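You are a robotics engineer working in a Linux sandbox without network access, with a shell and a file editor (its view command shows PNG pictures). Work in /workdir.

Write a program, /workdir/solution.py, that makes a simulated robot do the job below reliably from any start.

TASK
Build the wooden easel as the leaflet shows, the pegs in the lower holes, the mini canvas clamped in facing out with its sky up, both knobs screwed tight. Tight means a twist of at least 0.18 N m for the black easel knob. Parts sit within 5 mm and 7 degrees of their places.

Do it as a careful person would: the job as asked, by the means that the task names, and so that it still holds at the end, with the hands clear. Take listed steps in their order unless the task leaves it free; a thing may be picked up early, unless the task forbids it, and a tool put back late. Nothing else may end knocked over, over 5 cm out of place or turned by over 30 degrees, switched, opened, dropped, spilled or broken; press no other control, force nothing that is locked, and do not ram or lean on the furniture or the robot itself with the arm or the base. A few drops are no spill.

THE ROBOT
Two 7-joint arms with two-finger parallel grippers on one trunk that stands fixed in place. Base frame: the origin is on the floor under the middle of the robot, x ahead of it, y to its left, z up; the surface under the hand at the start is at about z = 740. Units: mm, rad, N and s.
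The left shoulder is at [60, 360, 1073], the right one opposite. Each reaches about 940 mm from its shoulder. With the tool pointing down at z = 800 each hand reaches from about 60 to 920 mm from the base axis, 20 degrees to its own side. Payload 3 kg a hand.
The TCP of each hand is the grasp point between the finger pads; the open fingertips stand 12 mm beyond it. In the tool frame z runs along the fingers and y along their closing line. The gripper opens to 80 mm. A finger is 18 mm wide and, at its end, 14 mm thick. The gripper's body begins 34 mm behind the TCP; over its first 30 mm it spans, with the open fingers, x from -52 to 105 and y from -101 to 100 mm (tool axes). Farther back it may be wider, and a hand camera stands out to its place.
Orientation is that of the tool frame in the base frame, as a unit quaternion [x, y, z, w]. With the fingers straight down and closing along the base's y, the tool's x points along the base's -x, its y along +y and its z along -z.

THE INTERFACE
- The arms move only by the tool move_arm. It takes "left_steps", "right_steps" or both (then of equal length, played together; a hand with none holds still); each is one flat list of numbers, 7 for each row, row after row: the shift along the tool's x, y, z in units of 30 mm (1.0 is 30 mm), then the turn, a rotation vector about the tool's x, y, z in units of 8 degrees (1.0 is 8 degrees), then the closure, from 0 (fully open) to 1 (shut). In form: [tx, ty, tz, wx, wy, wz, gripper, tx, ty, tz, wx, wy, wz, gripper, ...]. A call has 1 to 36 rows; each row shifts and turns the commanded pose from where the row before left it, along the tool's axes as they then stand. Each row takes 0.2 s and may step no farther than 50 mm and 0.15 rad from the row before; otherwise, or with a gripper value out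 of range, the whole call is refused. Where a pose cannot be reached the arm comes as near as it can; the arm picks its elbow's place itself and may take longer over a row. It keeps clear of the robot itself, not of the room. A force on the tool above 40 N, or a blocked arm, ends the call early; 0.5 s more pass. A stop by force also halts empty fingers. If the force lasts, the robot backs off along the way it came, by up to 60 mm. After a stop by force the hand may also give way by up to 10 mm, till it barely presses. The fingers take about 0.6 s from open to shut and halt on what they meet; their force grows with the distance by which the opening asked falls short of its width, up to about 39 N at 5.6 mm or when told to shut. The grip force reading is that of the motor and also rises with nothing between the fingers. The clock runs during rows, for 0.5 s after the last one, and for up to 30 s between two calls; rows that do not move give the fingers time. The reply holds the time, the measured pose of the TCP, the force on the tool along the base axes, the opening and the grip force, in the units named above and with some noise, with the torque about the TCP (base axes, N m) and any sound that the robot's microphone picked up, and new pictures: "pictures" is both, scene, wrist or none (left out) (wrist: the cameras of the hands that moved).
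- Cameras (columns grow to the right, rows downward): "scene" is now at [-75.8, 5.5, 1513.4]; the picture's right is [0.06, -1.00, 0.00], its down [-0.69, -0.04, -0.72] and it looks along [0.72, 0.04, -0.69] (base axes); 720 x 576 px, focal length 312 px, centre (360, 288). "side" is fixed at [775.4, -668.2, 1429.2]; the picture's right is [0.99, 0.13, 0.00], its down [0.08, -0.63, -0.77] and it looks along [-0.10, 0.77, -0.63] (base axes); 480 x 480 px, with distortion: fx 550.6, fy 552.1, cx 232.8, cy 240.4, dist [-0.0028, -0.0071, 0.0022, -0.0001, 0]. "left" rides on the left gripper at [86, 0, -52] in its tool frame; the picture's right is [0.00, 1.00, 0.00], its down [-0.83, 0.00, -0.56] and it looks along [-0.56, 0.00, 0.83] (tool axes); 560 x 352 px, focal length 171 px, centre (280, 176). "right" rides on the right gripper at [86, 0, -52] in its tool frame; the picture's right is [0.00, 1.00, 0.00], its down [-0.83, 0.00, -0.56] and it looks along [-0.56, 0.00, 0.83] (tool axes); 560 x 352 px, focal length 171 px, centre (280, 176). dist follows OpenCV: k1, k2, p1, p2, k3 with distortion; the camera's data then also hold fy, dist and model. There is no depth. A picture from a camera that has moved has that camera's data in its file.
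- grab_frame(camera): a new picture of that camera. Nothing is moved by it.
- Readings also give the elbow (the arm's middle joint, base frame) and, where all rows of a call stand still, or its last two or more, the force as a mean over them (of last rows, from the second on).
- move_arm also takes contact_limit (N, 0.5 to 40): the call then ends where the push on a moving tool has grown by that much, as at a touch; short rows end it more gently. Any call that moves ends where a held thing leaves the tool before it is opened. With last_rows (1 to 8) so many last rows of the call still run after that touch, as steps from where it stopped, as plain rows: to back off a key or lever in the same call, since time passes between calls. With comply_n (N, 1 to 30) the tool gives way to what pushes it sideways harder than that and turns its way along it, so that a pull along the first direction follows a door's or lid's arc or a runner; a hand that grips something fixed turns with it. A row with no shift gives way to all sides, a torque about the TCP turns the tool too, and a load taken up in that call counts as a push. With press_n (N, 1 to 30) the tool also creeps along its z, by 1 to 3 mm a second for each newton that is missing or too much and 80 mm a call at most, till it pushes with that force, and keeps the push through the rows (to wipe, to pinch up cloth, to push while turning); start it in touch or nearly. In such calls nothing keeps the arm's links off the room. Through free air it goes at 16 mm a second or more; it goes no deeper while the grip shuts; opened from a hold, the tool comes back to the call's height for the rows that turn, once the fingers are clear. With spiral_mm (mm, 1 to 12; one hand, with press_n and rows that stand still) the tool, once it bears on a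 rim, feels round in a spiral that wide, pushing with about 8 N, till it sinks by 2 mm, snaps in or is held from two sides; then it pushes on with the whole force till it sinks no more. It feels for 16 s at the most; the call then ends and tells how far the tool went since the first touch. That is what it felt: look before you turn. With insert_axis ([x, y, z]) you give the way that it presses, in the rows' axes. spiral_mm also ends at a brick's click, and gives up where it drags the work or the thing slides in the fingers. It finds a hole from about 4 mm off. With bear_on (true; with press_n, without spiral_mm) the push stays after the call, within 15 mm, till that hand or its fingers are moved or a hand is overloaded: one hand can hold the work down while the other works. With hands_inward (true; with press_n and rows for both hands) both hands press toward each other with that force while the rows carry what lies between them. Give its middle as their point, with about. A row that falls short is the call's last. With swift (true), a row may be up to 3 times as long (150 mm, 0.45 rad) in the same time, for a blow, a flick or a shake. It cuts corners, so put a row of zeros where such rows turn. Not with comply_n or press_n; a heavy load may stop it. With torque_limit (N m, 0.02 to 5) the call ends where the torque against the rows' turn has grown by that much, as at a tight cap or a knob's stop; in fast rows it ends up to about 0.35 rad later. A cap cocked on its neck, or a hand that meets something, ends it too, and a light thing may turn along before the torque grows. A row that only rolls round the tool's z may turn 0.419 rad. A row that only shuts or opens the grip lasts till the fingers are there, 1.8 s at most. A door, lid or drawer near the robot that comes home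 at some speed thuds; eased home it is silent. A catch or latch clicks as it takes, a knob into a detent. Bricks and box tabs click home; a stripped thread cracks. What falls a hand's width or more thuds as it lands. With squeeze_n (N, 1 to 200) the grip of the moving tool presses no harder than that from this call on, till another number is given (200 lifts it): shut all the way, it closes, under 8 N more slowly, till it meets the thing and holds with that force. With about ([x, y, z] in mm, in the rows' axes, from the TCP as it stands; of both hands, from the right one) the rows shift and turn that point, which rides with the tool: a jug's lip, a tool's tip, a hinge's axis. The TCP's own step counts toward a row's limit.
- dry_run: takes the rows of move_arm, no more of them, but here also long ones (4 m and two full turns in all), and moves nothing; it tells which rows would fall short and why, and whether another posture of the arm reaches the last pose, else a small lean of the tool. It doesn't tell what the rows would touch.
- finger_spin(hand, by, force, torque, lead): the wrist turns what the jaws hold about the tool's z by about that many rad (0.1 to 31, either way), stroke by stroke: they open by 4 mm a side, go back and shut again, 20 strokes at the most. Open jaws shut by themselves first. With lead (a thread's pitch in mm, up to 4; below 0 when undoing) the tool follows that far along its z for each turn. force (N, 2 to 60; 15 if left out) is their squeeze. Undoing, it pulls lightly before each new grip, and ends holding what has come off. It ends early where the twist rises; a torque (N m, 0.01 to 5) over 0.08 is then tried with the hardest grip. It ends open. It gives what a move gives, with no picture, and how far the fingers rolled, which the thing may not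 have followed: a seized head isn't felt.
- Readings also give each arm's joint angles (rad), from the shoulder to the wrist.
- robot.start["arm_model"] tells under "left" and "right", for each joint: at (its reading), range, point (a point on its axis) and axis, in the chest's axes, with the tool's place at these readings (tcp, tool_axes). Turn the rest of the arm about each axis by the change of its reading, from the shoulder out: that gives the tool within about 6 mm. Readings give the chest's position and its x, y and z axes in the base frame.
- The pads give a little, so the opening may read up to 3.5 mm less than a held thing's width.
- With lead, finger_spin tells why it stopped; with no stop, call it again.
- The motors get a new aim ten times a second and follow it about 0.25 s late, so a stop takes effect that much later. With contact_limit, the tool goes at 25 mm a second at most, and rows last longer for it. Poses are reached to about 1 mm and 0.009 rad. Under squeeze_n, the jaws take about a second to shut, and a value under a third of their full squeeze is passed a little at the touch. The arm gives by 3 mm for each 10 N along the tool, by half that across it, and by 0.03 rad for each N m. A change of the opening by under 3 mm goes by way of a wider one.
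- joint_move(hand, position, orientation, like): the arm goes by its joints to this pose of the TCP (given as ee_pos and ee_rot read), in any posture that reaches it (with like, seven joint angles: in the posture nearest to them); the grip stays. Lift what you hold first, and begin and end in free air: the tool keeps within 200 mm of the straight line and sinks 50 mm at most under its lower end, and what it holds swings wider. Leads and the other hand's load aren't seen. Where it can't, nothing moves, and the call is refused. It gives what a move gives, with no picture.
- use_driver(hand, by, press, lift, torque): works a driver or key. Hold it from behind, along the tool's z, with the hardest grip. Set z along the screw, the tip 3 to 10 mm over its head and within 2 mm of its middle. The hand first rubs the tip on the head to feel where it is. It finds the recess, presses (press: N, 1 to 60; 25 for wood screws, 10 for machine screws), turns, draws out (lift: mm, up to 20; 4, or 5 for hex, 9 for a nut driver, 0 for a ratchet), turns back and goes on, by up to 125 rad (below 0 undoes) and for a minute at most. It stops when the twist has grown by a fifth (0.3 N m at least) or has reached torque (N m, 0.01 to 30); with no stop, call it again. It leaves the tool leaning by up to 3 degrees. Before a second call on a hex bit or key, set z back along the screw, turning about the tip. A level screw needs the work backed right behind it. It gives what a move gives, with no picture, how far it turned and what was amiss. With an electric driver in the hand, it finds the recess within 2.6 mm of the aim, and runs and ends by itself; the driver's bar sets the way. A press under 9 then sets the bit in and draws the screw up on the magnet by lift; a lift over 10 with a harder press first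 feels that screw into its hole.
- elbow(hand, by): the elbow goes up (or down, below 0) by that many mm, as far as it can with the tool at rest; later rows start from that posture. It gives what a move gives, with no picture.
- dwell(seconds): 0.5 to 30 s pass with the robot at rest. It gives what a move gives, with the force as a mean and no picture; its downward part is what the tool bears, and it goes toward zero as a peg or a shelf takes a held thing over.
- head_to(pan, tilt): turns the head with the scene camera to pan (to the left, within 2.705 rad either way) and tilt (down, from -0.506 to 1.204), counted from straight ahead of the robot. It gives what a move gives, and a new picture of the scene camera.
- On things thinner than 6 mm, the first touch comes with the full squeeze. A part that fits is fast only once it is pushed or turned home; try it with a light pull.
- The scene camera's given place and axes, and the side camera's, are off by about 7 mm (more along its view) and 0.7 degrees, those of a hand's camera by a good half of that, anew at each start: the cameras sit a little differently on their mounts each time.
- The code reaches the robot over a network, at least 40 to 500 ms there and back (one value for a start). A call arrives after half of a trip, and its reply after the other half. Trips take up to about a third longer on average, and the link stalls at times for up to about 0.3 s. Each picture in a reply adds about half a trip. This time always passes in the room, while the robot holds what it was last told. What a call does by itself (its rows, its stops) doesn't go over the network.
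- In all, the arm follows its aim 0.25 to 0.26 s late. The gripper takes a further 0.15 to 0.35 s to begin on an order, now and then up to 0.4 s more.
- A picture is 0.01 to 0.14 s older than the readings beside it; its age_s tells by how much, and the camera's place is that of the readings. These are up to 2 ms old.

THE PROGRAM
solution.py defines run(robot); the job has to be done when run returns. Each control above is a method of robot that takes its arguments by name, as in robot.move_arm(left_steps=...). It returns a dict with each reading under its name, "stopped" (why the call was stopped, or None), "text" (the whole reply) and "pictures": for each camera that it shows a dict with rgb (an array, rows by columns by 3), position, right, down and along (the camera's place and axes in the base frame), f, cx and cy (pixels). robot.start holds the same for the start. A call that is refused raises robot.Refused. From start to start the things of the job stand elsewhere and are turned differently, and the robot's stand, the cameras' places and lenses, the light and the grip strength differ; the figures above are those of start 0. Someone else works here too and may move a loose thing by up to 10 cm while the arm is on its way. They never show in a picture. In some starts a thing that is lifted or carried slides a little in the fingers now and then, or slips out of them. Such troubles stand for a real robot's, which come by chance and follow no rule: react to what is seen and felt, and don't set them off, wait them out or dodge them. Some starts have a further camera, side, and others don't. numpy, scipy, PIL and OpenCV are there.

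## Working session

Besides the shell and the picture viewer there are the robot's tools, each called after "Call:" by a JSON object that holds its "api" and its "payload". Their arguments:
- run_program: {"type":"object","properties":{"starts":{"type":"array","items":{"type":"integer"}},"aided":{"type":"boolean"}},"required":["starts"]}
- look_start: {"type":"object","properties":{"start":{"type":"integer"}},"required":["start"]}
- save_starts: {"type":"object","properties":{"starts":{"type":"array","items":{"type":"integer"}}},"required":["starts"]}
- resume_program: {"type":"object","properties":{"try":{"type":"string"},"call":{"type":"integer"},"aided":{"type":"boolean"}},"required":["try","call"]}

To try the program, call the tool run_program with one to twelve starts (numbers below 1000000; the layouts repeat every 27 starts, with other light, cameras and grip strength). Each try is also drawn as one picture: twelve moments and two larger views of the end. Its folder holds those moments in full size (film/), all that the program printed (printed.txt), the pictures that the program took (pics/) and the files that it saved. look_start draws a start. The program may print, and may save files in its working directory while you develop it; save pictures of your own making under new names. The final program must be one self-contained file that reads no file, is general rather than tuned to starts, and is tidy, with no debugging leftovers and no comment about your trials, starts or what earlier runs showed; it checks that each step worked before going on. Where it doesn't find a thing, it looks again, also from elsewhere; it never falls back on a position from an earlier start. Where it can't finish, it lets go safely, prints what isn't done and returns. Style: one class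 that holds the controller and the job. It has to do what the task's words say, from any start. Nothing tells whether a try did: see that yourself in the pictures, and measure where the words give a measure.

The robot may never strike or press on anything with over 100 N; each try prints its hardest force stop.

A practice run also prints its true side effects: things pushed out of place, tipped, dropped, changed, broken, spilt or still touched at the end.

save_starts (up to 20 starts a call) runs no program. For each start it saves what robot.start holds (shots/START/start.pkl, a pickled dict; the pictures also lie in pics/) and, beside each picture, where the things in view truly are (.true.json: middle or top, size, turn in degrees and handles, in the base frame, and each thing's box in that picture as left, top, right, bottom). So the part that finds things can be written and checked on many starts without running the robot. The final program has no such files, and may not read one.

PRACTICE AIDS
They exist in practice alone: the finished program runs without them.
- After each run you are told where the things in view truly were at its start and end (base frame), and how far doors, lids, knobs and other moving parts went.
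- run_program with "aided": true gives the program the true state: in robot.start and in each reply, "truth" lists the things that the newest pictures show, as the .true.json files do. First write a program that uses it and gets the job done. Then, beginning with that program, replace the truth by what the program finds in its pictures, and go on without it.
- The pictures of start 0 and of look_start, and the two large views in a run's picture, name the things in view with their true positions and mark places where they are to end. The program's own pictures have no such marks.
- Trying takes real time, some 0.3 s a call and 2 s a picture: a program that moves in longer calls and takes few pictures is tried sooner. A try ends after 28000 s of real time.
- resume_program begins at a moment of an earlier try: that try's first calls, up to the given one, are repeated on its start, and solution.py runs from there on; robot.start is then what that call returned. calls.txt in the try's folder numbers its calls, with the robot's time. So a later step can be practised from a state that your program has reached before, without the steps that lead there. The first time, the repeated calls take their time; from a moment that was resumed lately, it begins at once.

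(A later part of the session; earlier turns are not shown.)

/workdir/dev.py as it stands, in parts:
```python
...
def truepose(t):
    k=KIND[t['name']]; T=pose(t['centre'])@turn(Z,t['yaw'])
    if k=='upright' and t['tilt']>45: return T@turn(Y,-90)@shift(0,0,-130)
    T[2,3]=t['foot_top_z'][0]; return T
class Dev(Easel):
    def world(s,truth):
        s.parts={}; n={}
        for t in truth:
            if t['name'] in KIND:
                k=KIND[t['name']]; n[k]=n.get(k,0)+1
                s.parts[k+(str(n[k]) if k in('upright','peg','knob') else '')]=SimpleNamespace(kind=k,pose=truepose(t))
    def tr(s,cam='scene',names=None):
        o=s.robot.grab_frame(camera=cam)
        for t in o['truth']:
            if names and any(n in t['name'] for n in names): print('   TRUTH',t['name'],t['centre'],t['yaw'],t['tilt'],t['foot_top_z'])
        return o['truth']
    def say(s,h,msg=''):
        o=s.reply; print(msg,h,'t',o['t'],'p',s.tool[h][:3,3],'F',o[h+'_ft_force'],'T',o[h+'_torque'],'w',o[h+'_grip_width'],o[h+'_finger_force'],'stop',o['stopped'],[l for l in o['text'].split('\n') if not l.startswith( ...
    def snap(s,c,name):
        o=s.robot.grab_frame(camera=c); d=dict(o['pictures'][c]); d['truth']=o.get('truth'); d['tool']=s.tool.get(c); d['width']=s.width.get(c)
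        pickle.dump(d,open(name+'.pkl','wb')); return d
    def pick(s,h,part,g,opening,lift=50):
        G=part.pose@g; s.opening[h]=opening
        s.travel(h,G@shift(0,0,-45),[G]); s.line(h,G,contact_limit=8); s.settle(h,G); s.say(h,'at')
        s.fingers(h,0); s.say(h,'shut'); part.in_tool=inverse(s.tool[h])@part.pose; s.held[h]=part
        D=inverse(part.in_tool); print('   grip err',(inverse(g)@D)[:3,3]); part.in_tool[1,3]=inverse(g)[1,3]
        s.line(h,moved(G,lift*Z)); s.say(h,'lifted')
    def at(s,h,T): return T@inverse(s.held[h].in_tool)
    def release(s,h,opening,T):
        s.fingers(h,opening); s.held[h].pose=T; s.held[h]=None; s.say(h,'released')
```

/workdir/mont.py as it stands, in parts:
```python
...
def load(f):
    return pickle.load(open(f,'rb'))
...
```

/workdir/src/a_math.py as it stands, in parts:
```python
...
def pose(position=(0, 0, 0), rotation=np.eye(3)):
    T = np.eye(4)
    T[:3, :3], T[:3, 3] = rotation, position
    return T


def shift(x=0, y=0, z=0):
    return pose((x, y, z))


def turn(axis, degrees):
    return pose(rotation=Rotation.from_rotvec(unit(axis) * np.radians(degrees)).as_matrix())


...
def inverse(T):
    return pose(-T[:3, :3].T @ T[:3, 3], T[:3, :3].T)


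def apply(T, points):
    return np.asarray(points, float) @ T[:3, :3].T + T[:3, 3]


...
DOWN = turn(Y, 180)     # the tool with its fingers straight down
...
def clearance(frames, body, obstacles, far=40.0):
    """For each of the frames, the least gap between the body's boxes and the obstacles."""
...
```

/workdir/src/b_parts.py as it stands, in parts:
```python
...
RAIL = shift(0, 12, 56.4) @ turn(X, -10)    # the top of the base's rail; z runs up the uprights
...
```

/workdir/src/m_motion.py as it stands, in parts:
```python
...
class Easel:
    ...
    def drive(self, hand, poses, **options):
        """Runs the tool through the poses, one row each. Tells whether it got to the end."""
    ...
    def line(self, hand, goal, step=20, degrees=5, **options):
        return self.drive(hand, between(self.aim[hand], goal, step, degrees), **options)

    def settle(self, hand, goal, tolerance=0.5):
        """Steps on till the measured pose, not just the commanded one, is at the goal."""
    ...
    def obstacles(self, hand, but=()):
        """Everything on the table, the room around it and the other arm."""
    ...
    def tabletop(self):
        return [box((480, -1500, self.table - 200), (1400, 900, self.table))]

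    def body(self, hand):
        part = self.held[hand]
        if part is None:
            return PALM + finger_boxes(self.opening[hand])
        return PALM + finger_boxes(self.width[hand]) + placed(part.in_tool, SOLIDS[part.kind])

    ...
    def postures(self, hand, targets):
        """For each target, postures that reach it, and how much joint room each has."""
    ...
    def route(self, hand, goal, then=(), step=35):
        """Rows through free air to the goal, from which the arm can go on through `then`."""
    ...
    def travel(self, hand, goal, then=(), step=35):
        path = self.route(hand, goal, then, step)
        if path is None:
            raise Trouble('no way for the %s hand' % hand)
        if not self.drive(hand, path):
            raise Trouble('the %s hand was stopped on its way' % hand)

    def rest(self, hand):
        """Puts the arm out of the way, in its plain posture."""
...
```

Call:
{"api": "resume_program", "payload": {"try": "012_start0", "call": 63, "aided": true}}

```text
start 0: the program ran to its end; ended at 302 s after 97 calls; force stops 0; side effects: ez post1 is still touched; picture: runs/016_start0/film.png
truly, at the start (base frame, mm): easel base middle [800.0, 64.0, 770.0], turned -90.0 degrees; easel upright middle [559.0, 66.0, 748.0], turned 87.0 degrees; ledge peg middle [731.0, -98.0, 764.0], turned -132.0 degrees; easel upright middle [676.0, 37.0, 748.0], turned 91.0 degrees; ledge peg middle [798.0, -120.0, 764.0], turned -162.0 degrees; brush trough middle [586.0, 340.0, 747.0], turned -89.0 degrees; canvas ledge middle [671.0, 336.0, 751.0], turned -90.0 degrees; dark canvas clamp middle [750.0, 328.0, 751.0], turned 83.0 degrees; crown rail middle [908.0, 277.0, 746.0], turned -53.0 degrees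; mini canvas middle [755.0, -250.0, 815.0], turned -110.0 degrees; black easel knob middle [612.0, -234.0, 782.0], turned -64.0 degrees; black easel knob middle [633.0, -277.0, 782.0], turned -64.0 degrees; fittings block middle [604.0, -216.0, 760.0], turned -64.0 degrees; slotted canvas block middle [755.0, -250.0, 757.0], turned -110.0 degrees; black canvas cradle middle [632.0, -467.0, 748.0], turned -90.0 degrees; black canvas cradle middle [632.0, -537.0, 748.0], turned -90.0 degrees
truly, at the end (base frame, mm): easel base middle [598.0, 12.0, 770.0], turned -94.0 degrees; easel upright middle [679.0, 601.0, 748.0], turned 0.0 degrees; ledge peg middle [731.0, -98.0, 764.0], turned -132.0 degrees; easel upright middle [629.0, -47.0, 930.0], turned -93.0 degrees; ledge peg middle [798.0, -120.0, 764.0], turned -162.0 degrees; brush trough middle [586.0, 340.0, 747.0], turned -89.0 degrees; canvas ledge middle [671.0, 336.0, 751.0], turned -90.0 degrees; dark canvas clamp middle [750.0, 328.0, 751.0], turned 83.0 degrees; crown rail middle [873.0, 280.0, 746.0], turned -53.0 degrees; mini canvas middle [755.0, -250.0, 815.0], turned -110.0 degrees; black easel knob middle [612.0, -234.0, 782.0], turned -64.0 degrees; black easel knob middle [633.0, -277.0, 782.0], turned -64.0 degrees; fittings block middle [604.0, -216.0, 760.0], turned -64.0 degrees; slotted canvas block middle [755.0, -250.0, 757.0], turned -110.0 degrees; black canvas cradle middle [632.0, -467.0, 748.0], turned -90.0 degrees; black canvas cradle middle [632.0, -537.0, 748.0], turned -90.0 degrees
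90.0)]
     rezeroed [  3.3    2.07 -12.31] [-0.47  3.71  5.5 ]
[2. 2.] touch -4.5 slid [12.36 12.3  -4.29] [-1.2 -3.6  1. ] deep -4.4 str [13.47 13.52 -6.42] in [ 13.31  13.47 -10.46] [-0.3 -2.9  2.8] dt 11.1
     out True [([603.0, 10.0, 770.0], -92.0)]
     rezeroed [  5.33   5.45 -10.44] [0.45 0.06 6.87]
[-1.5 -1.5] touch -1.3 slid [ 8.8   8.72 -2.01] [-1.4 -1.6  0.1] deep -5.7 str [ 8.46  8.13 -7.45] in [  8.57   7.6  -12.62] [0.6 0.5 0.2] dt 11.4
     out True [([603.0, 10.0, 770.0], -92.0)]
     rezeroed [  0.59  -0.43 -12.61] [ 0.78 -0.59  5.75]
[ 2. -1.] touch -1.2 slid [12.01  8.9  -1.16] [-1.7 -0.4  1.9] deep -1.3 str [12.61  9.44 -1.21] in [ 12.28   9.   -11.05] [-1.8 -3.2  1.6] dt 11.8
     out True [([603.0, 10.0, 770.0], -92.0)]
     rezeroed [  4.31   0.97 -11.05] [1.45 2.4  5.9 ]
[-1.  2.] touch -1.8 slid [10.03 10.34 -1.05] [-1.2 -4.   2.5] deep -0.9 str [10.27 10.57 -2.7 ] in [ 10.04  10.49 -11.73] [-0.8 -3.2  1. ] dt 11.8
     out True [([602.0, 10.0, 770.0], -92.0)]
     rezeroed [  2.02   2.5  -11.68] [-0.2   3.87  5.66]
[-2.  0.] touch -1.1 slid [ 9.12  9.82 -1.03] [-0.4 -1.3  1.9] deep -1.1 str [ 9.33 10.12 -2.6 ] in [  9.43  10.12 -12.06] [ 0.3 -3.4 -0.6] dt 11.6
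     out True [([601.0, 11.0, 770.0], -93.0)]
     rezeroed [  1.4    2.15 -12.05] [0.59 1.77 6.22]
[ 0. -2.] touch -1.2 slid [10.09  8.   -1.74] [-2.7 -0.5 -1.4] deep -5.5 str [11.55  7.29 -7.27] in [ 11.76   7.29 -12.34] [-0.7  1.5  0.1] dt 11.4
     out True [([601.0, 11.0, 770.0], -93.0)]
     rezeroed [  3.77  -0.73 -12.32] [ 0.92 -1.99  6.2 ]
[2.5 0. ] touch -1.2 slid [13.96  9.92 -0.99] [ 0.5 -2.   1.3] deep -1.2 str [13.86 10.23 -3.04] in [ 12.98   9.77 -11.92] [-0.1 -1.6  0.4] dt 11.7
     out True [([601.0, 11.0, 770.0], -93.0)]
     rezeroed [  4.95   1.79 -11.9 ] [-1.48  3.36  6.87]
[0.  2.5] touch -1.3 slid [11.03 11.88 -0.42] [-1.8 -3.2  2.8] deep -0.2 str [12.01 12.9   0.92] in [12.11 12.89  0.87] [ 0.6 -0.5  1. ] dt 11.4
     out True [([600.0, 11.0, 770.0], -93.0)]
[-2. -2.] touch -0.6 slid [ 9.75  9.06 -0.83] [-0.2 -0.2 -0.9] deep -5.7 str [10.44  7.75 -7.16] in [ 10.46   7.27 -12.04] [-2.2  0.5 -0.2] dt 11.5
     out True [([600.0, 11.0, 770.0], -93.0)]
     rezeroed [  2.48  -0.75 -11.96] [ 1.26 -1.22  6.07]
[3. 3.] touch -4.1 slid [11.66 11.98 -3.11] [-4.  -3.3  2.2] deep -3.1 str [11.72 11.92 -5.35] in [ 11.22  11.67 -12.15] [-0.4 -1.1  0.3] dt 11.0
     out True [([598.0, 12.0, 770.0], -94.0)]
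     rezeroed [  3.22   3.67 -12.1 ] [-0.07  0.13  7.25]
```

```bash
cd /workdir && head -14 runs/016_start0/printed.txt
```

```text
   grip err [-0.66 -0.4  -0.46]
[0. 0.] touch -1.9 slid [10.91  9.59 -1.56] [-1.9 -2.8  3.5] deep -1.5 str [11.59 10.19 -1.38] in [ 11.31  10.06 -12.35] [-2.1 -3.4  0.3] dt 11.3
     out True [([608.0, 10.0, 770.0], -90.0)]
     rezeroed [  3.3    2.07 -12.31] [-0.47  3.71  5.5 ]
[2. 2.] touch -4.5 slid [12.36 12.3  -4.29] [-1.2 -3.6  1. ] deep -4.4 str [13.47 13.52 -6.42] in [ 13.31  13.47 -10.46] [-0.3 -2.9  2.8] dt 11.1
     out True [([603.0, 10.0, 770.0], -92.0)]
     rezeroed [  5.33   5.45 -10.44] [0.45 0.06 6.87]
[-1.5 -1.5] touch -1.3 slid [ 8.8   8.72 -2.01] [-1.4 -1.6  0.1] deep -5.7 str [ 8.46  8.13 -7.45] in [  8.57   7.6  -12.62] [0.6 0.5 0.2] dt 11.4
     out True [([603.0, 10.0, 770.0], -92.0)]
     rezeroed [  0.59  -0.43 -12.61] [ 0.78 -0.59  5.75]
[ 2. -1.] touch -1.2 slid [12.01  8.9  -1.16] [-1.7 -0.4  1.9] deep -1.3 str [12.61  9.44 -1.21] in [ 12.28   9.   -11.05] [-1.8 -3.2  1.6] dt 11.8
     out True [([603.0, 10.0, 770.0], -92.0)]
     rezeroed [  4.31   0.97 -11.05] [1.45 2.4  5.9 ]
[-1.  2.] touch -1.8 slid [10.03 10.34 -1.05] [-1.2 -4.   2.5] deep -0.9 str [10.27 10.57 -2.7 ] in [ 10.04  10.49 -11.73] [-0.8 -3.2  1. ] dt 11.8
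```

```bash
cd /workdir
cat > e5.py <<'EOF'
def run(robot):
    s=Dev(robot); s.world(s.tr('scene')+s.tr('left')); P=s.parts; h='left'
    for k in list(P):
        if k[:-1] in('upright','peg','knob') or k=='crown': del P[k]
    P['upright1']=SimpleNamespace(kind='upright',pose=pose((679,601,748))@turn(Y,-90)@shift(0,0,-130))
    P['upright2']=SimpleNamespace(kind='upright',pose=pose((680,539,748))@turn(Y,-90)@shift(0,0,-130))
    b=P['base']; B=b.pose; say=s.say; s.say=lambda *a:None
    def base(cam='left'):
        b.pose=truepose([t for t in s.tr(cam) if t['name']=='easel base'][0]); return b.pose
    for n,x in(('upright2',60),('upright1',-60)):
        u=P[n]; g=shift(0,0,112)@turn(Y,-90)@shift(0,0,-8)@turn(Z,180)@turn(Y,28)
        s.pick(h,u,g,30)
        S=b.pose@RAIL@shift(x,0,0)@turn(Z,180)
        G=s.at(h,S@shift(0,0,20)); s.travel(h,G,[s.at(h,S@shift(0,0,-30))],step=25)
        def cornered(p,a): return S@pose(p)@turn((-1,1,0),a)@shift(-8,-8,0)
        corner=lambda:apply(inverse(S)@s.tool[h]@u.in_tool,(8,8,0)); A=12
        s.line(h,s.at(h,cornered((4.5,4.5,3),A)))
        s.line(h,s.at(h,cornered((4.5,4.5,-4),A)),step=2,contact_limit=2); a=corner()
        s.line(h,s.at(h,cornered((10,10,a[2]-0.5),A)),step=2)
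        s.line(h,s.at(h,cornered((10,10,-6),A)),step=2,contact_limit=3); b2=corner()
        s.line(h,s.at(h,cornered((b2[0],b2[1],b2[2]-1.5),0)),step=3,degrees=2); c=corner()
        s.line(h,s.at(h,cornered((8.3,8.3,-36),0)),step=3,contact_limit=12); d=corner(); print(n,a,b2,c,d); say(h)
        s.release(h,30,S@shift(0,0,-30)); s.line(h,s.aim[h]@shift(0,0,-60)); base()
    print('MARK uprights'); s.tr('left',['upright','base'])
    R=b.pose@RAIL
    for n,x in(('upright2',60),('upright1',-60)): P[n].pose=R@shift(x,0,-30)
    u=P['trough']; g=shift(0,-31.2,17.5)@DOWN
    g=min((g,g@turn(Z,180)),key=lambda g:(u.pose@g)[1,0]); s.pick(h,u,g,17)
    S=R@shift(0,-16,0); G=s.at(h,S@shift(0,0,250)); s.travel(h,G,[s.at(h,S)],step=25); s.snap(h,'trough_above')
    for z in (215,190,150,100,50,-3):
        s.line(h,s.at(h,S@shift(0,0,z)),step=5,contact_limit=6); say(h,str((inverse(S)@s.tool[h]@u.in_tool)[:3,3]))
    s.snap(h,'trough_in'); s.release(h,17,S); s.line(h,s.aim[h]@shift(0,0,-250),step=25); s.tr('left',['trough','base'])
EOF
cat src/a_math.py src/b_parts.py src/m_motion.py dev.py e5.py > solution.py; python -c "import solution"
python - <<'EOF'
s=open('/workdir/dev.py').read()
s=s.replace("""'stop',o['stopped'],[l for l in o['text'].split('\\n') if not l.startswith(('left_','right_','chest','head','t:'))])""","""[l[:70] for l in o['text'].split('\\n') if not l.startswith(('left_','right_','chest','head','t:','left joints','right joints','stops so'))])""")
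open('/workdir/dev.py','w').write(s)
EOF
cat src/a_math.py src/b_parts.py src/m_motion.py dev.py e5.py > solution.py; python -c "import solution"
```

```text
(no output)
```

Call:
{"api": "resume_program", "payload": {"try": "012_start0", "call": 63, "aided": true}}

```text
start 0: the program crashed; ended at 227 s after 42 calls; force stops 0; side effects: ez trough is still touched; picture: runs/017_start0/film.png
truly, at the start (base frame, mm): easel base middle [800.0, 64.0, 770.0], turned -90.0 degrees; easel upright middle [559.0, 66.0, 748.0], turned 87.0 degrees; ledge peg middle [731.0, -98.0, 764.0], turned -132.0 degrees; easel upright middle [676.0, 37.0, 748.0], turned 91.0 degrees; ledge peg middle [798.0, -120.0, 764.0], turned -162.0 degrees; brush trough middle [586.0, 340.0, 747.0], turned -89.0 degrees; canvas ledge middle [671.0, 336.0, 751.0], turned -90.0 degrees; dark canvas clamp middle [750.0, 328.0, 751.0], turned 83.0 degrees; crown rail middle [908.0, 277.0, 746.0], turned -53.0 degrees; mini canvas middle [755.0, -250.0, 815.0], turned -110.0 degrees; black easel knob middle [612.0, -234.0, 782.0], turned -64.0 degrees; black easel knob middle [633.0, -277.0, 782.0], turned -64.0 degrees; fittings block middle [604.0, -216.0, 760.0], turned -64.0 degrees; slotted canvas block middle [755.0, -250.0, 757.0], turned -110.0 degrees; black canvas cradle middle [632.0, -467.0, 748.0], turned -90.0 degrees; black canvas cradle middle [632.0, -537.0, 748.0], turned -90.0 degrees
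truly, at the end (base frame, mm): easel base middle [609.0, 9.0, 770.0], turned -90.0 degrees; easel upright middle [639.0, 70.0, 895.0], turned -90.0 degrees; ledge peg middle [731.0, -98.0, 764.0], turned -132.0 degrees; easel upright middle [639.0, -50.0, 895.0], turned -90.0 degrees; ledge peg middle [798.0, -120.0, 764.0], turned -162.0 degrees; brush trough middle [586.0, 340.0, 797.0], turned -89.0 degrees; canvas ledge middle [671.0, 336.0, 751.0], turned -90.0 degrees; dark canvas clamp middle [750.0, 328.0, 751.0], turned 83.0 degrees; crown rail middle [873.0, 280.0, 746.0], turned -53.0 degrees; mini canvas middle [755.0, -250.0, 815.0], turned -110.0 degrees; black easel knob middle [612.0, -234.0, 782.0], turned -64.0 degrees; black easel knob middle [633.0, -277.0, 782.0], turned -64.0 degrees; black canvas cradle middle [632.0, -467.0, 748.0], turned -90.0 degrees; black canvas cradle middle [632.0, -537.0, 748.0], turned -90.0 degrees; fittings block middle [604.0, -216.0, 760.0], turned -64.0 degrees; long molding middle [595.0, -693.0, 757.0], turned -90.0 degrees
   grip err [-0.35  0.3  -0.19]
upright2 [ 4.93  6.93 -2.12] [ 9.4   9.23 -1.85] [10.25  9.75 -3.41] [ 10.13   8.23 -29.51]
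 left t 168.7 p [635.2 -41.9 878. ] F [2.1, 1.0, 0.7] T [-0.09, -0.15, -0.02] w 15.3 38.6 ['stopped in row 11 (left hand): the force on the tool changed by as muc']
   grip err [ 0.3 -0.5  0.5]
upright1 [ 5.47  5.54 -1.44] [ 8.98  8.92 -1.2 ] [ 9.94  9.16 -2.29] [  9.74   8.88 -29.23]
 left t 208.6 p [634.6  77.6 877.5] F [2.0, -0.6, 1.0] T [-0.07, -0.15, 0.01] w 15.2 39.7 ['stopped in row 12 (left hand): the force on the tool changed by as muc']
MARK uprights
   TRUTH easel base [609.0, 9.0, 770.0] -90.0 0 [740.0, 800.0]
   TRUTH easel upright [639.0, 70.0, 895.0] -90.0 10 [766.0, 1024.0]
   TRUTH easel upright [639.0, -50.0, 895.0] -90.0 10 [766.0, 1024.0]
   grip err [-0.05  0.2   0.1 ]
Traceback (most recent call last):
  File "solution.py", line 498, in run
    S=R@shift(0,-16,0); G=s.at(h,S@shift(0,0,250)); s.travel(h,G,[s.at(h,S)],step=25); s.snap(h,'trough_above')
                                                    ~~~~~~~~^^^^^^^^^^^^^^^^^^^^^^^^^
  File "solution.py", line 421, in travel
    raise Trouble('no way for the %s hand' % hand)
<run_path>.Trouble: no way for the left hand
```

```bash
cd /workdir && cat >> dev.py <<'EOF'
    def travel(s,hand,goal,then=(),step=35):
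        try: return super().travel(hand,goal,then,step)
        except Trouble:
            pickle.dump(({k:v for k,v in s.__dict__.items() if k not in('robot','say')},hand,goal,then),open('stuck.pkl','wb')); raise
EOF
python - <<'EOF'
s=open('/workdir/e5.py').read()
a=s.index("    for n,x in(('upright2',60),('upright1',-60)):\n        u=P"); b=s.index("    print('MARK")
open('/workdir/e6.py','w').write(s[:a]+s[b:])
EOF
cat src/a_math.py src/b_parts.py src/m_motion.py dev.py e6.py > solution.py; tail -12 runs/017_start0/calls.txt | tr '\n' ';'
```

```text
94 202.0 s move_arm;95 205.0 s move_arm;96 208.6 s move_arm;97 210.1 s move_arm;98 211.6 s move_arm;99 212.0 s grab_frame;100 212.6 s grab_frame;101 219.8 s move_arm;102 222.5 s move_arm;103 223.6 s move_arm;104 225.2 s move_arm;105 226.7 s move_arm;
```

Call:
{"api": "resume_program", "payload": {"try": "017_start0", "call": 98, "aided": true}}

```text
start 0: the program crashed; ended at 226 s after 7 calls; force stops 0; side effects: ez trough is still touched; picture: runs/018_start0/film.png
truly, at the start (base frame, mm): easel base middle [800.0, 64.0, 770.0], turned -90.0 degrees; easel upright middle [559.0, 66.0, 748.0], turned 87.0 degrees; ledge peg middle [731.0, -98.0, 764.0], turned -132.0 degrees; easel upright middle [676.0, 37.0, 748.0], turned 91.0 degrees; ledge peg middle [798.0, -120.0, 764.0], turned -162.0 degrees; brush trough middle [586.0, 340.0, 747.0], turned -89.0 degrees; canvas ledge middle [671.0, 336.0, 751.0], turned -90.0 degrees; dark canvas clamp middle [750.0, 328.0, 751.0], turned 83.0 degrees; crown rail middle [908.0, 277.0, 746.0], turned -53.0 degrees; mini canvas middle [755.0, -250.0, 815.0], turned -110.0 degrees; black easel knob middle [612.0, -234.0, 782.0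], turned -64.0 degrees; black easel knob middle [633.0, -277.0, 782.0], turned -64.0 degrees; fittings block middle [604.0, -216.0, 760.0], turned -64.0 degrees; slotted canvas block middle [755.0, -250.0, 757.0], turned -110.0 degrees; black canvas cradle middle [632.0, -467.0, 748.0], turned -90.0 degrees; black canvas cradle middle [632.0, -537.0, 748.0], turned -90.0 degrees
truly, at the end (base frame, mm): easel base middle [609.0, 9.0, 770.0], turned -90.0 degrees; easel upright middle [639.0, 70.0, 895.0], turned -90.0 degrees; ledge peg middle [731.0, -98.0, 764.0], turned -132.0 degrees; easel upright middle [639.0, -50.0, 895.0], turned -90.0 degrees; ledge peg middle [798.0, -120.0, 764.0], turned -162.0 degrees; brush trough middle [586.0, 339.0, 796.0], turned -89.0 degrees; canvas ledge middle [671.0, 336.0, 751.0], turned -90.0 degrees; dark canvas clamp middle [750.0, 328.0, 751.0], turned 83.0 degrees; crown rail middle [873.0, 280.0, 746.0], turned -53.0 degrees; mini canvas middle [755.0, -250.0, 815.0], turned -110.0 degrees; black easel knob middle [612.0, -234.0, 782.0], turned -64.0 degrees; black easel knob middle [633.0, -277.0, 782.0], turned -64.0 degrees; black canvas cradle middle [632.0, -467.0, 748.0], turned -90.0 degrees; black canvas cradle middle [632.0, -537.0, 748.0], turned -90.0 degrees; fittings block middle [604.0, -216.0, 760.0], turned -64.0 degrees; long molding middle [595.0, -693.0, 757.0], turned -90.0 degrees
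MARK uprights
   TRUTH easel base [609.0, 9.0, 770.0] -90.0 0 [740.0, 800.0]
   TRUTH easel upright [639.0, 70.0, 895.0] -90.0 10 [766.0, 1024.0]
   TRUTH easel upright [639.0, -50.0, 895.0] -90.0 10 [766.0, 1024.0]
   grip err [ 0.05  0.21 -0.3 ]
Traceback (most recent call last):
  File "solution.py", line 488, in run
    S=R@shift(0,-16,0); G=s.at(h,S@shift(0,0,250)); s.travel(h,G,[s.at(h,S)],step=25); s.snap(h,'trough_above')
                                                    ~~~~~~~~^^^^^^^^^^^^^^^^^^^^^^^^^
  File "solution.py", line 471, in travel
    try: return super().travel(hand,goal,then,step)
                ~~~~~~~~~~~~~~^^^^^^^^^^^^^^^^^^^^^
  File "solution.py", line 421, in travel
    raise Trouble('no way for the %s hand' % hand)
<run_path>.Trouble: no way for the left hand
```

```bash
cd /workdir && cat > t_stuck.py <<'EOF'
import sys,glob
exec(''.join(open(f).read() for f in('src/a_math.py','src/b_parts.py','src/m_motion.py','dev.py')))
d,h,goal,then=pickle.load(open(sorted(glob.glob('runs/*/stuck.pkl'))[-1],'rb'))
s=Dev.__new__(Dev); s.__dict__.update(d)
print(s.joints[h],s.aim[h],goal,then)
Q,room=s.postures(h,[goal]+list(then)); print(Q[0],room)
print(clearance([s.aim[h],goal],s.body(h),s.obstacles(h)+s.tabletop()))
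f=s.follow
def follow(*a):
    r=f(*a); print(r[2].astype(int),r[1][0,-1]); return r
s.follow=follow
print(s.route(h,goal,then) is None)
EOF
python t_stuck.py
```

```text
[ 0.02  0.36  0.02  2.4  -0.01  0.38  1.63] [[  0.02  -1.    -0.   554.8 ]
 [ -1.    -0.02  -0.   339.46]
 [  0.    -0.    -1.   807.5 ]
 [  0.     0.     0.     1.  ]] [[  -0.     -0.98   -0.17  621.02]
 [  -1.      0.     -0.      8.95]
 [   0.      0.17   -0.98 1068.33]
 [   0.      0.      0.      1.  ]] [array([[ -0.  ,  -0.98,  -0.17, 577.61],
       [ -1.  ,   0.  ,  -0.  ,   8.95],
       [  0.  ,   0.17,  -0.98, 822.13],
       [  0.  ,   0.  ,   0.  ,   1.  ]])]
[[-0.33  1.09  1.53  1.35 -0.94  1.72 -3.65]
 [-0.33  1.09  1.53  1.35 -0.94  1.73 -3.65]
 [ 0.76  0.47 -0.3   1.41  0.22  1.44  2.01]
 [-0.33  1.09  1.53  1.35 -0.93  1.72 -3.65]
 [ 1.08  0.57 -0.74  1.4   0.44  1.49  1.88]
 [ 0.97  0.52 -0.58  1.4   0.36  1.46  1.93]
 [-0.33  1.06  1.49  1.35 -0.9   1.7  -3.65]
 [ 1.09  0.58 -0.76  1.39  0.46  1.49  1.88]
 [ 1.04  0.55 -0.68  1.4   0.41  1.48  1.9 ]] [[-1.   -1.    0.07 -1.    0.19  0.15 -1.    0.2   0.18]
 [-0.14 -0.15  0.21 -0.13  0.36  0.31 -0.1   0.39  0.36]]
[26.42 20.  ]
[0 0 0 0 0 0 0 0 0 0 0 0 0 0 0 0 0 0 0 0] [ 0.54  0.46 -0.01  1.41  0.1   1.42  2.08]
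[1 1 1 1 1 0 1 0 1 0 1 1 1 1 1 0 1 0 1 0] [0.57 0.64 0.01 1.79 0.12 0.86 2.06]
True
```

```bash
cd /workdir && sed -i 's/key=lambda g:(u.pose@g)\[1,0\]); s.pick(h,u,g,17)/key=lambda g:-(u.pose@g)[1,0]); s.pick(h,u,g,17)/' e6.py && cat >> e6.py <<'EOF'
    s.rest('left'); h='right'; print('MARK trough'); s.say=say
    tr=s.tr('scene')+s.tr('right')
    pegs={tuple(t['centre']):t for t in tr if t['name']=='ledge peg'}
    R=b.pose@RAIL
    for (k,t),x in zip(sorted(pegs.items()),(-60,60)):
        p=P['peg%d'%x]=SimpleNamespace(kind='peg',pose=truepose(t)); p.pose[:3,:3]=np.eye(3)
    for x in(-60,60):
        p=P['peg%d'%x]; g=shift(0,0,42)@DOWN@turn(Z,180)
        s.say=lambda *a:None
        s.pick(h,p,g,26,40)
        S=R@shift(x,20,32)@turn(X,90)@turn(Z,90)
        if s.at(h,S)[2,0]<0: S=S@turn(Z,180)
        G=s.at(h,S@shift(0,0,45)); s.travel(h,G,[s.at(h,S)],step=25)
        G=s.at(h,S@shift(0,0,31)); s.line(h,G); s.settle(h,G); s.snap(h,'peg%d'%x)
        rel=lambda:str((inverse(S)@s.tool[h]@p.in_tool)[:3,3])
        s.line(h,s.at(h,S@shift(0,0,-3)),step=3,contact_limit=3); say(h,rel())
        if (inverse(S)@s.tool[h]@p.in_tool)[2,3]>20:
            s.drive(h,[s.aim[h]]*2,press_n=5,spiral_mm=3); say(h,'spiral'+rel())
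        s.line(h,s.aim[h]@shift(0,0,30),step=3,contact_limit=6); say(h,rel())
        s.release(h,26,S); s.line(h,s.aim[h]@shift(0,0,-50)); s.tr('right',['peg','base'])
EOF
cat src/a_math.py src/b_parts.py src/m_motion.py dev.py e6.py > solution.py
```

```text
(no output)
```

Call:
{"api": "resume_program", "payload": {"try": "017_start0", "call": 98, "aided": true}}

```text
start 0: the program crashed; ended at 260 s after 23 calls; force stops 0; side effects: none; picture: runs/019_start0/film.png
truly, at the start (base frame, mm): easel base middle [800.0, 64.0, 770.0], turned -90.0 degrees; easel upright middle [559.0, 66.0, 748.0], turned 87.0 degrees; ledge peg middle [731.0, -98.0, 764.0], turned -132.0 degrees; easel upright middle [676.0, 37.0, 748.0], turned 91.0 degrees; ledge peg middle [798.0, -120.0, 764.0], turned -162.0 degrees; brush trough middle [586.0, 340.0, 747.0], turned -89.0 degrees; canvas ledge middle [671.0, 336.0, 751.0], turned -90.0 degrees; dark canvas clamp middle [750.0, 328.0, 751.0], turned 83.0 degrees; crown rail middle [908.0, 277.0, 746.0], turned -53.0 degrees; mini canvas middle [755.0, -250.0, 815.0], turned -110.0 degrees; black easel knob middle [612.0, -234.0, 782.0], turned -64.0 degrees; black easel knob middle [633.0, -277.0, 782.0], turned -64.0 degrees; fittings block middle [604.0, -216.0, 760.0], turned -64.0 degrees; slotted canvas block middle [755.0, -250.0, 757.0], turned -110.0 degrees; black canvas cradle middle [632.0, -467.0, 748.0], turned -90.0 degrees; black canvas cradle middle [632.0, -537.0, 748.0], turned -90.0 degrees
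truly, at the end (base frame, mm): easel base middle [609.0, 9.0, 770.0], turned -90.0 degrees; easel upright middle [639.0, 69.0, 895.0], turned -90.0 degrees; ledge peg middle [731.0, -98.0, 764.0], turned -132.0 degrees; easel upright middle [639.0, -51.0, 895.0], turned -90.0 degrees; ledge peg middle [798.0, -120.0, 764.0], turned -162.0 degrees; brush trough middle [607.0, 9.0, 806.0], turned -90.0 degrees; canvas ledge middle [671.0, 336.0, 751.0], turned -90.0 degrees; dark canvas clamp middle [750.0, 328.0, 751.0], turned 83.0 degrees; crown rail middle [873.0, 280.0, 746.0], turned -53.0 degrees; mini canvas middle [755.0, -250.0, 815.0], turned -110.0 degrees; black easel knob middle [612.0, -234.0, 782.0], turned -64.0 degrees; black easel knob middle [633.0, -277.0, 782.0], turned -64.0 degrees; black canvas cradle middle [632.0, -467.0, 748.0], turned -90.0 degrees; black canvas cradle middle [632.0, -537.0, 748.0], turned -90.0 degrees; fittings block middle [604.0, -216.0, 760.0], turned -64.0 degrees; long molding middle [595.0, -693.0, 757.0], turned -90.0 degrees
MARK uprights
   TRUTH easel base [609.0, 9.0, 770.0] -90.0 0 [740.0, 800.0]
   TRUTH easel upright [639.0, 70.0, 895.0] -90.0 10 [766.0, 1024.0]
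   TRUTH easel upright [639.0, -50.0, 895.0] -90.0 10 [766.0, 1024.0]
   grip err [-0.15 -0.11  0.1 ]
[  0.11  -0.19 215.38] left t 232.9 p [ 614.8    9.  1033.9] F [-0.3, -0.6, -0.5] T [0.01, 0.04, 0.0] w 5.2 39.3 []
[ -0.19  -0.83 190.79] left t 234.9 p [ 609.9    9.3 1009.8] F [0.7, 0.9, -1.0] T [-0.02, 0.05, 0.0] w 5.2 39.1 []
[  0.45  -0.59 150.83] left t 237.6 p [603.2   8.7 970.4] F [0.4, 0.0, -2.0] T [0.01, 0.02, 0.02] w 5.2 39.0 []
[  0.45  -0.69 100.75] left t 240.5 p [594.4   8.7 921.1] F [-0.2, -0.7, -1.0] T [0.06, 0.04, 0.0] w 5.2 38.9 []
[-0.05 -0.95 50.95] left t 243.4 p [585.5   9.2 872.1] F [0.0, -0.4, -1.1] T [0.04, 0.02, 0.03] w 5.2 39.0 []
[ 0.02 -0.46 -0.45] left t 246.6 p [576.9   9.1 821.2] F [0.9, 1.3, 2.7] T [0.0, -0.21, -0.06] w 5.2 39.3 []
   TRUTH easel base [609.0, 9.0, 770.0] -90.0 0 [740.0, 800.0]
   TRUTH brush trough [607.0, 9.0, 806.0] -90.0 9 [793.0, 818.0]
MARK trough
Traceback (most recent call last):
  File "solution.py", line 501, in run
    s.pick(h,p,g,26,40)
    ~~~~~~^^^^^^^^^^^^^
  File "solution.py", line 463, in pick
    s.travel(h,G@shift(0,0,-45),[G]); s.line(h,G,contact_limit=8); s.settle(h,G); s.say(h,'at')
    ~~~~~~~~^^^^^^^^^^^^^^^^^^^^^^^^
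  File "solution.py", line 471, in travel
    try: return super().travel(hand,goal,then,step)
                ~~~~~~~~~~~~~~^^^^^^^^^^^^^^^^^^^^^
  File "solution.py", line 421, in travel
    raise Trouble('no way for the %s hand' % hand)
<run_path>.Trouble: no way for the right hand
```

```bash
cd /workdir && cut -c1-200 $(ls -d runs/* | tail -1)/printed.txt
```

```text
MARK uprights
   TRUTH easel base [609.0, 9.0, 770.0] -90.0 0 [740.0, 800.0]
   TRUTH easel upright [639.0, 70.0, 895.0] -90.0 10 [766.0, 1024.0]
   TRUTH easel upright [639.0, -50.0, 895.0] -90.0 10 [766.0, 1024.0]
   grip err [-0.15 -0.11  0.1 ]
[  0.11  -0.19 215.38] left t 232.9 p [ 614.8    9.  1033.9] F [-0.3, -0.6, -0.5] T [0.01, 0.04, 0.0] w 5.2 39.3 []
[ -0.19  -0.83 190.79] left t 234.9 p [ 609.9    9.3 1009.8] F [0.7, 0.9, -1.0] T [-0.02, 0.05, 0.0] w 5.2 39.1 []
[  0.45  -0.59 150.83] left t 237.6 p [603.2   8.7 970.4] F [0.4, 0.0, -2.0] T [0.01, 0.02, 0.02] w 5.2 39.0 []
[  0.45  -0.69 100.75] left t 240.5 p [594.4   8.7 921.1] F [-0.2, -0.7, -1.0] T [0.06, 0.04, 0.0] w 5.2 38.9 []
[-0.05 -0.95 50.95] left t 243.4 p [585.5   9.2 872.1] F [0.0, -0.4, -1.1] T [0.04, 0.02, 0.03] w 5.2 39.0 []
[ 0.02 -0.46 -0.45] left t 246.6 p [576.9   9.1 821.2] F [0.9, 1.3, 2.7] T [0.0, -0.21, -0.06] w 5.2 39.3 []
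   TRUTH easel base [609.0, 9.0, 770.0] -90.0 0 [740.0, 800.0]
   TRUTH brush trough [607.0, 9.0, 806.0] -90.0 9 [793.0, 818.0]
MARK trough
Traceback (most recent call last):
  File "solution.py", line 501, in run
    s.pick(h,p,g,26,40)
    ~~~~~~^^^^^^^^^^^^^
  File "solution.py", line 463, in pick
    s.travel(h,G@shift(0,0,-45),[G]); s.line(h,G,contact_limit=8); s.settle(h,G); s.say(h,'at')
    ~~~~~~~~^^^^^^^^^^^^^^^^^^^^^^^^
  File "solution.py", line 471, in travel
    try: return super().travel(hand,goal,then,step)
                ~~~~~~~~~~~~~~^^^^^^^^^^^^^^^^^^^^^
  File "solution.py", line 421, in travel
    raise Trouble('no way for the %s hand' % hand)
<run_path>.Trouble: no way for the right hand
```

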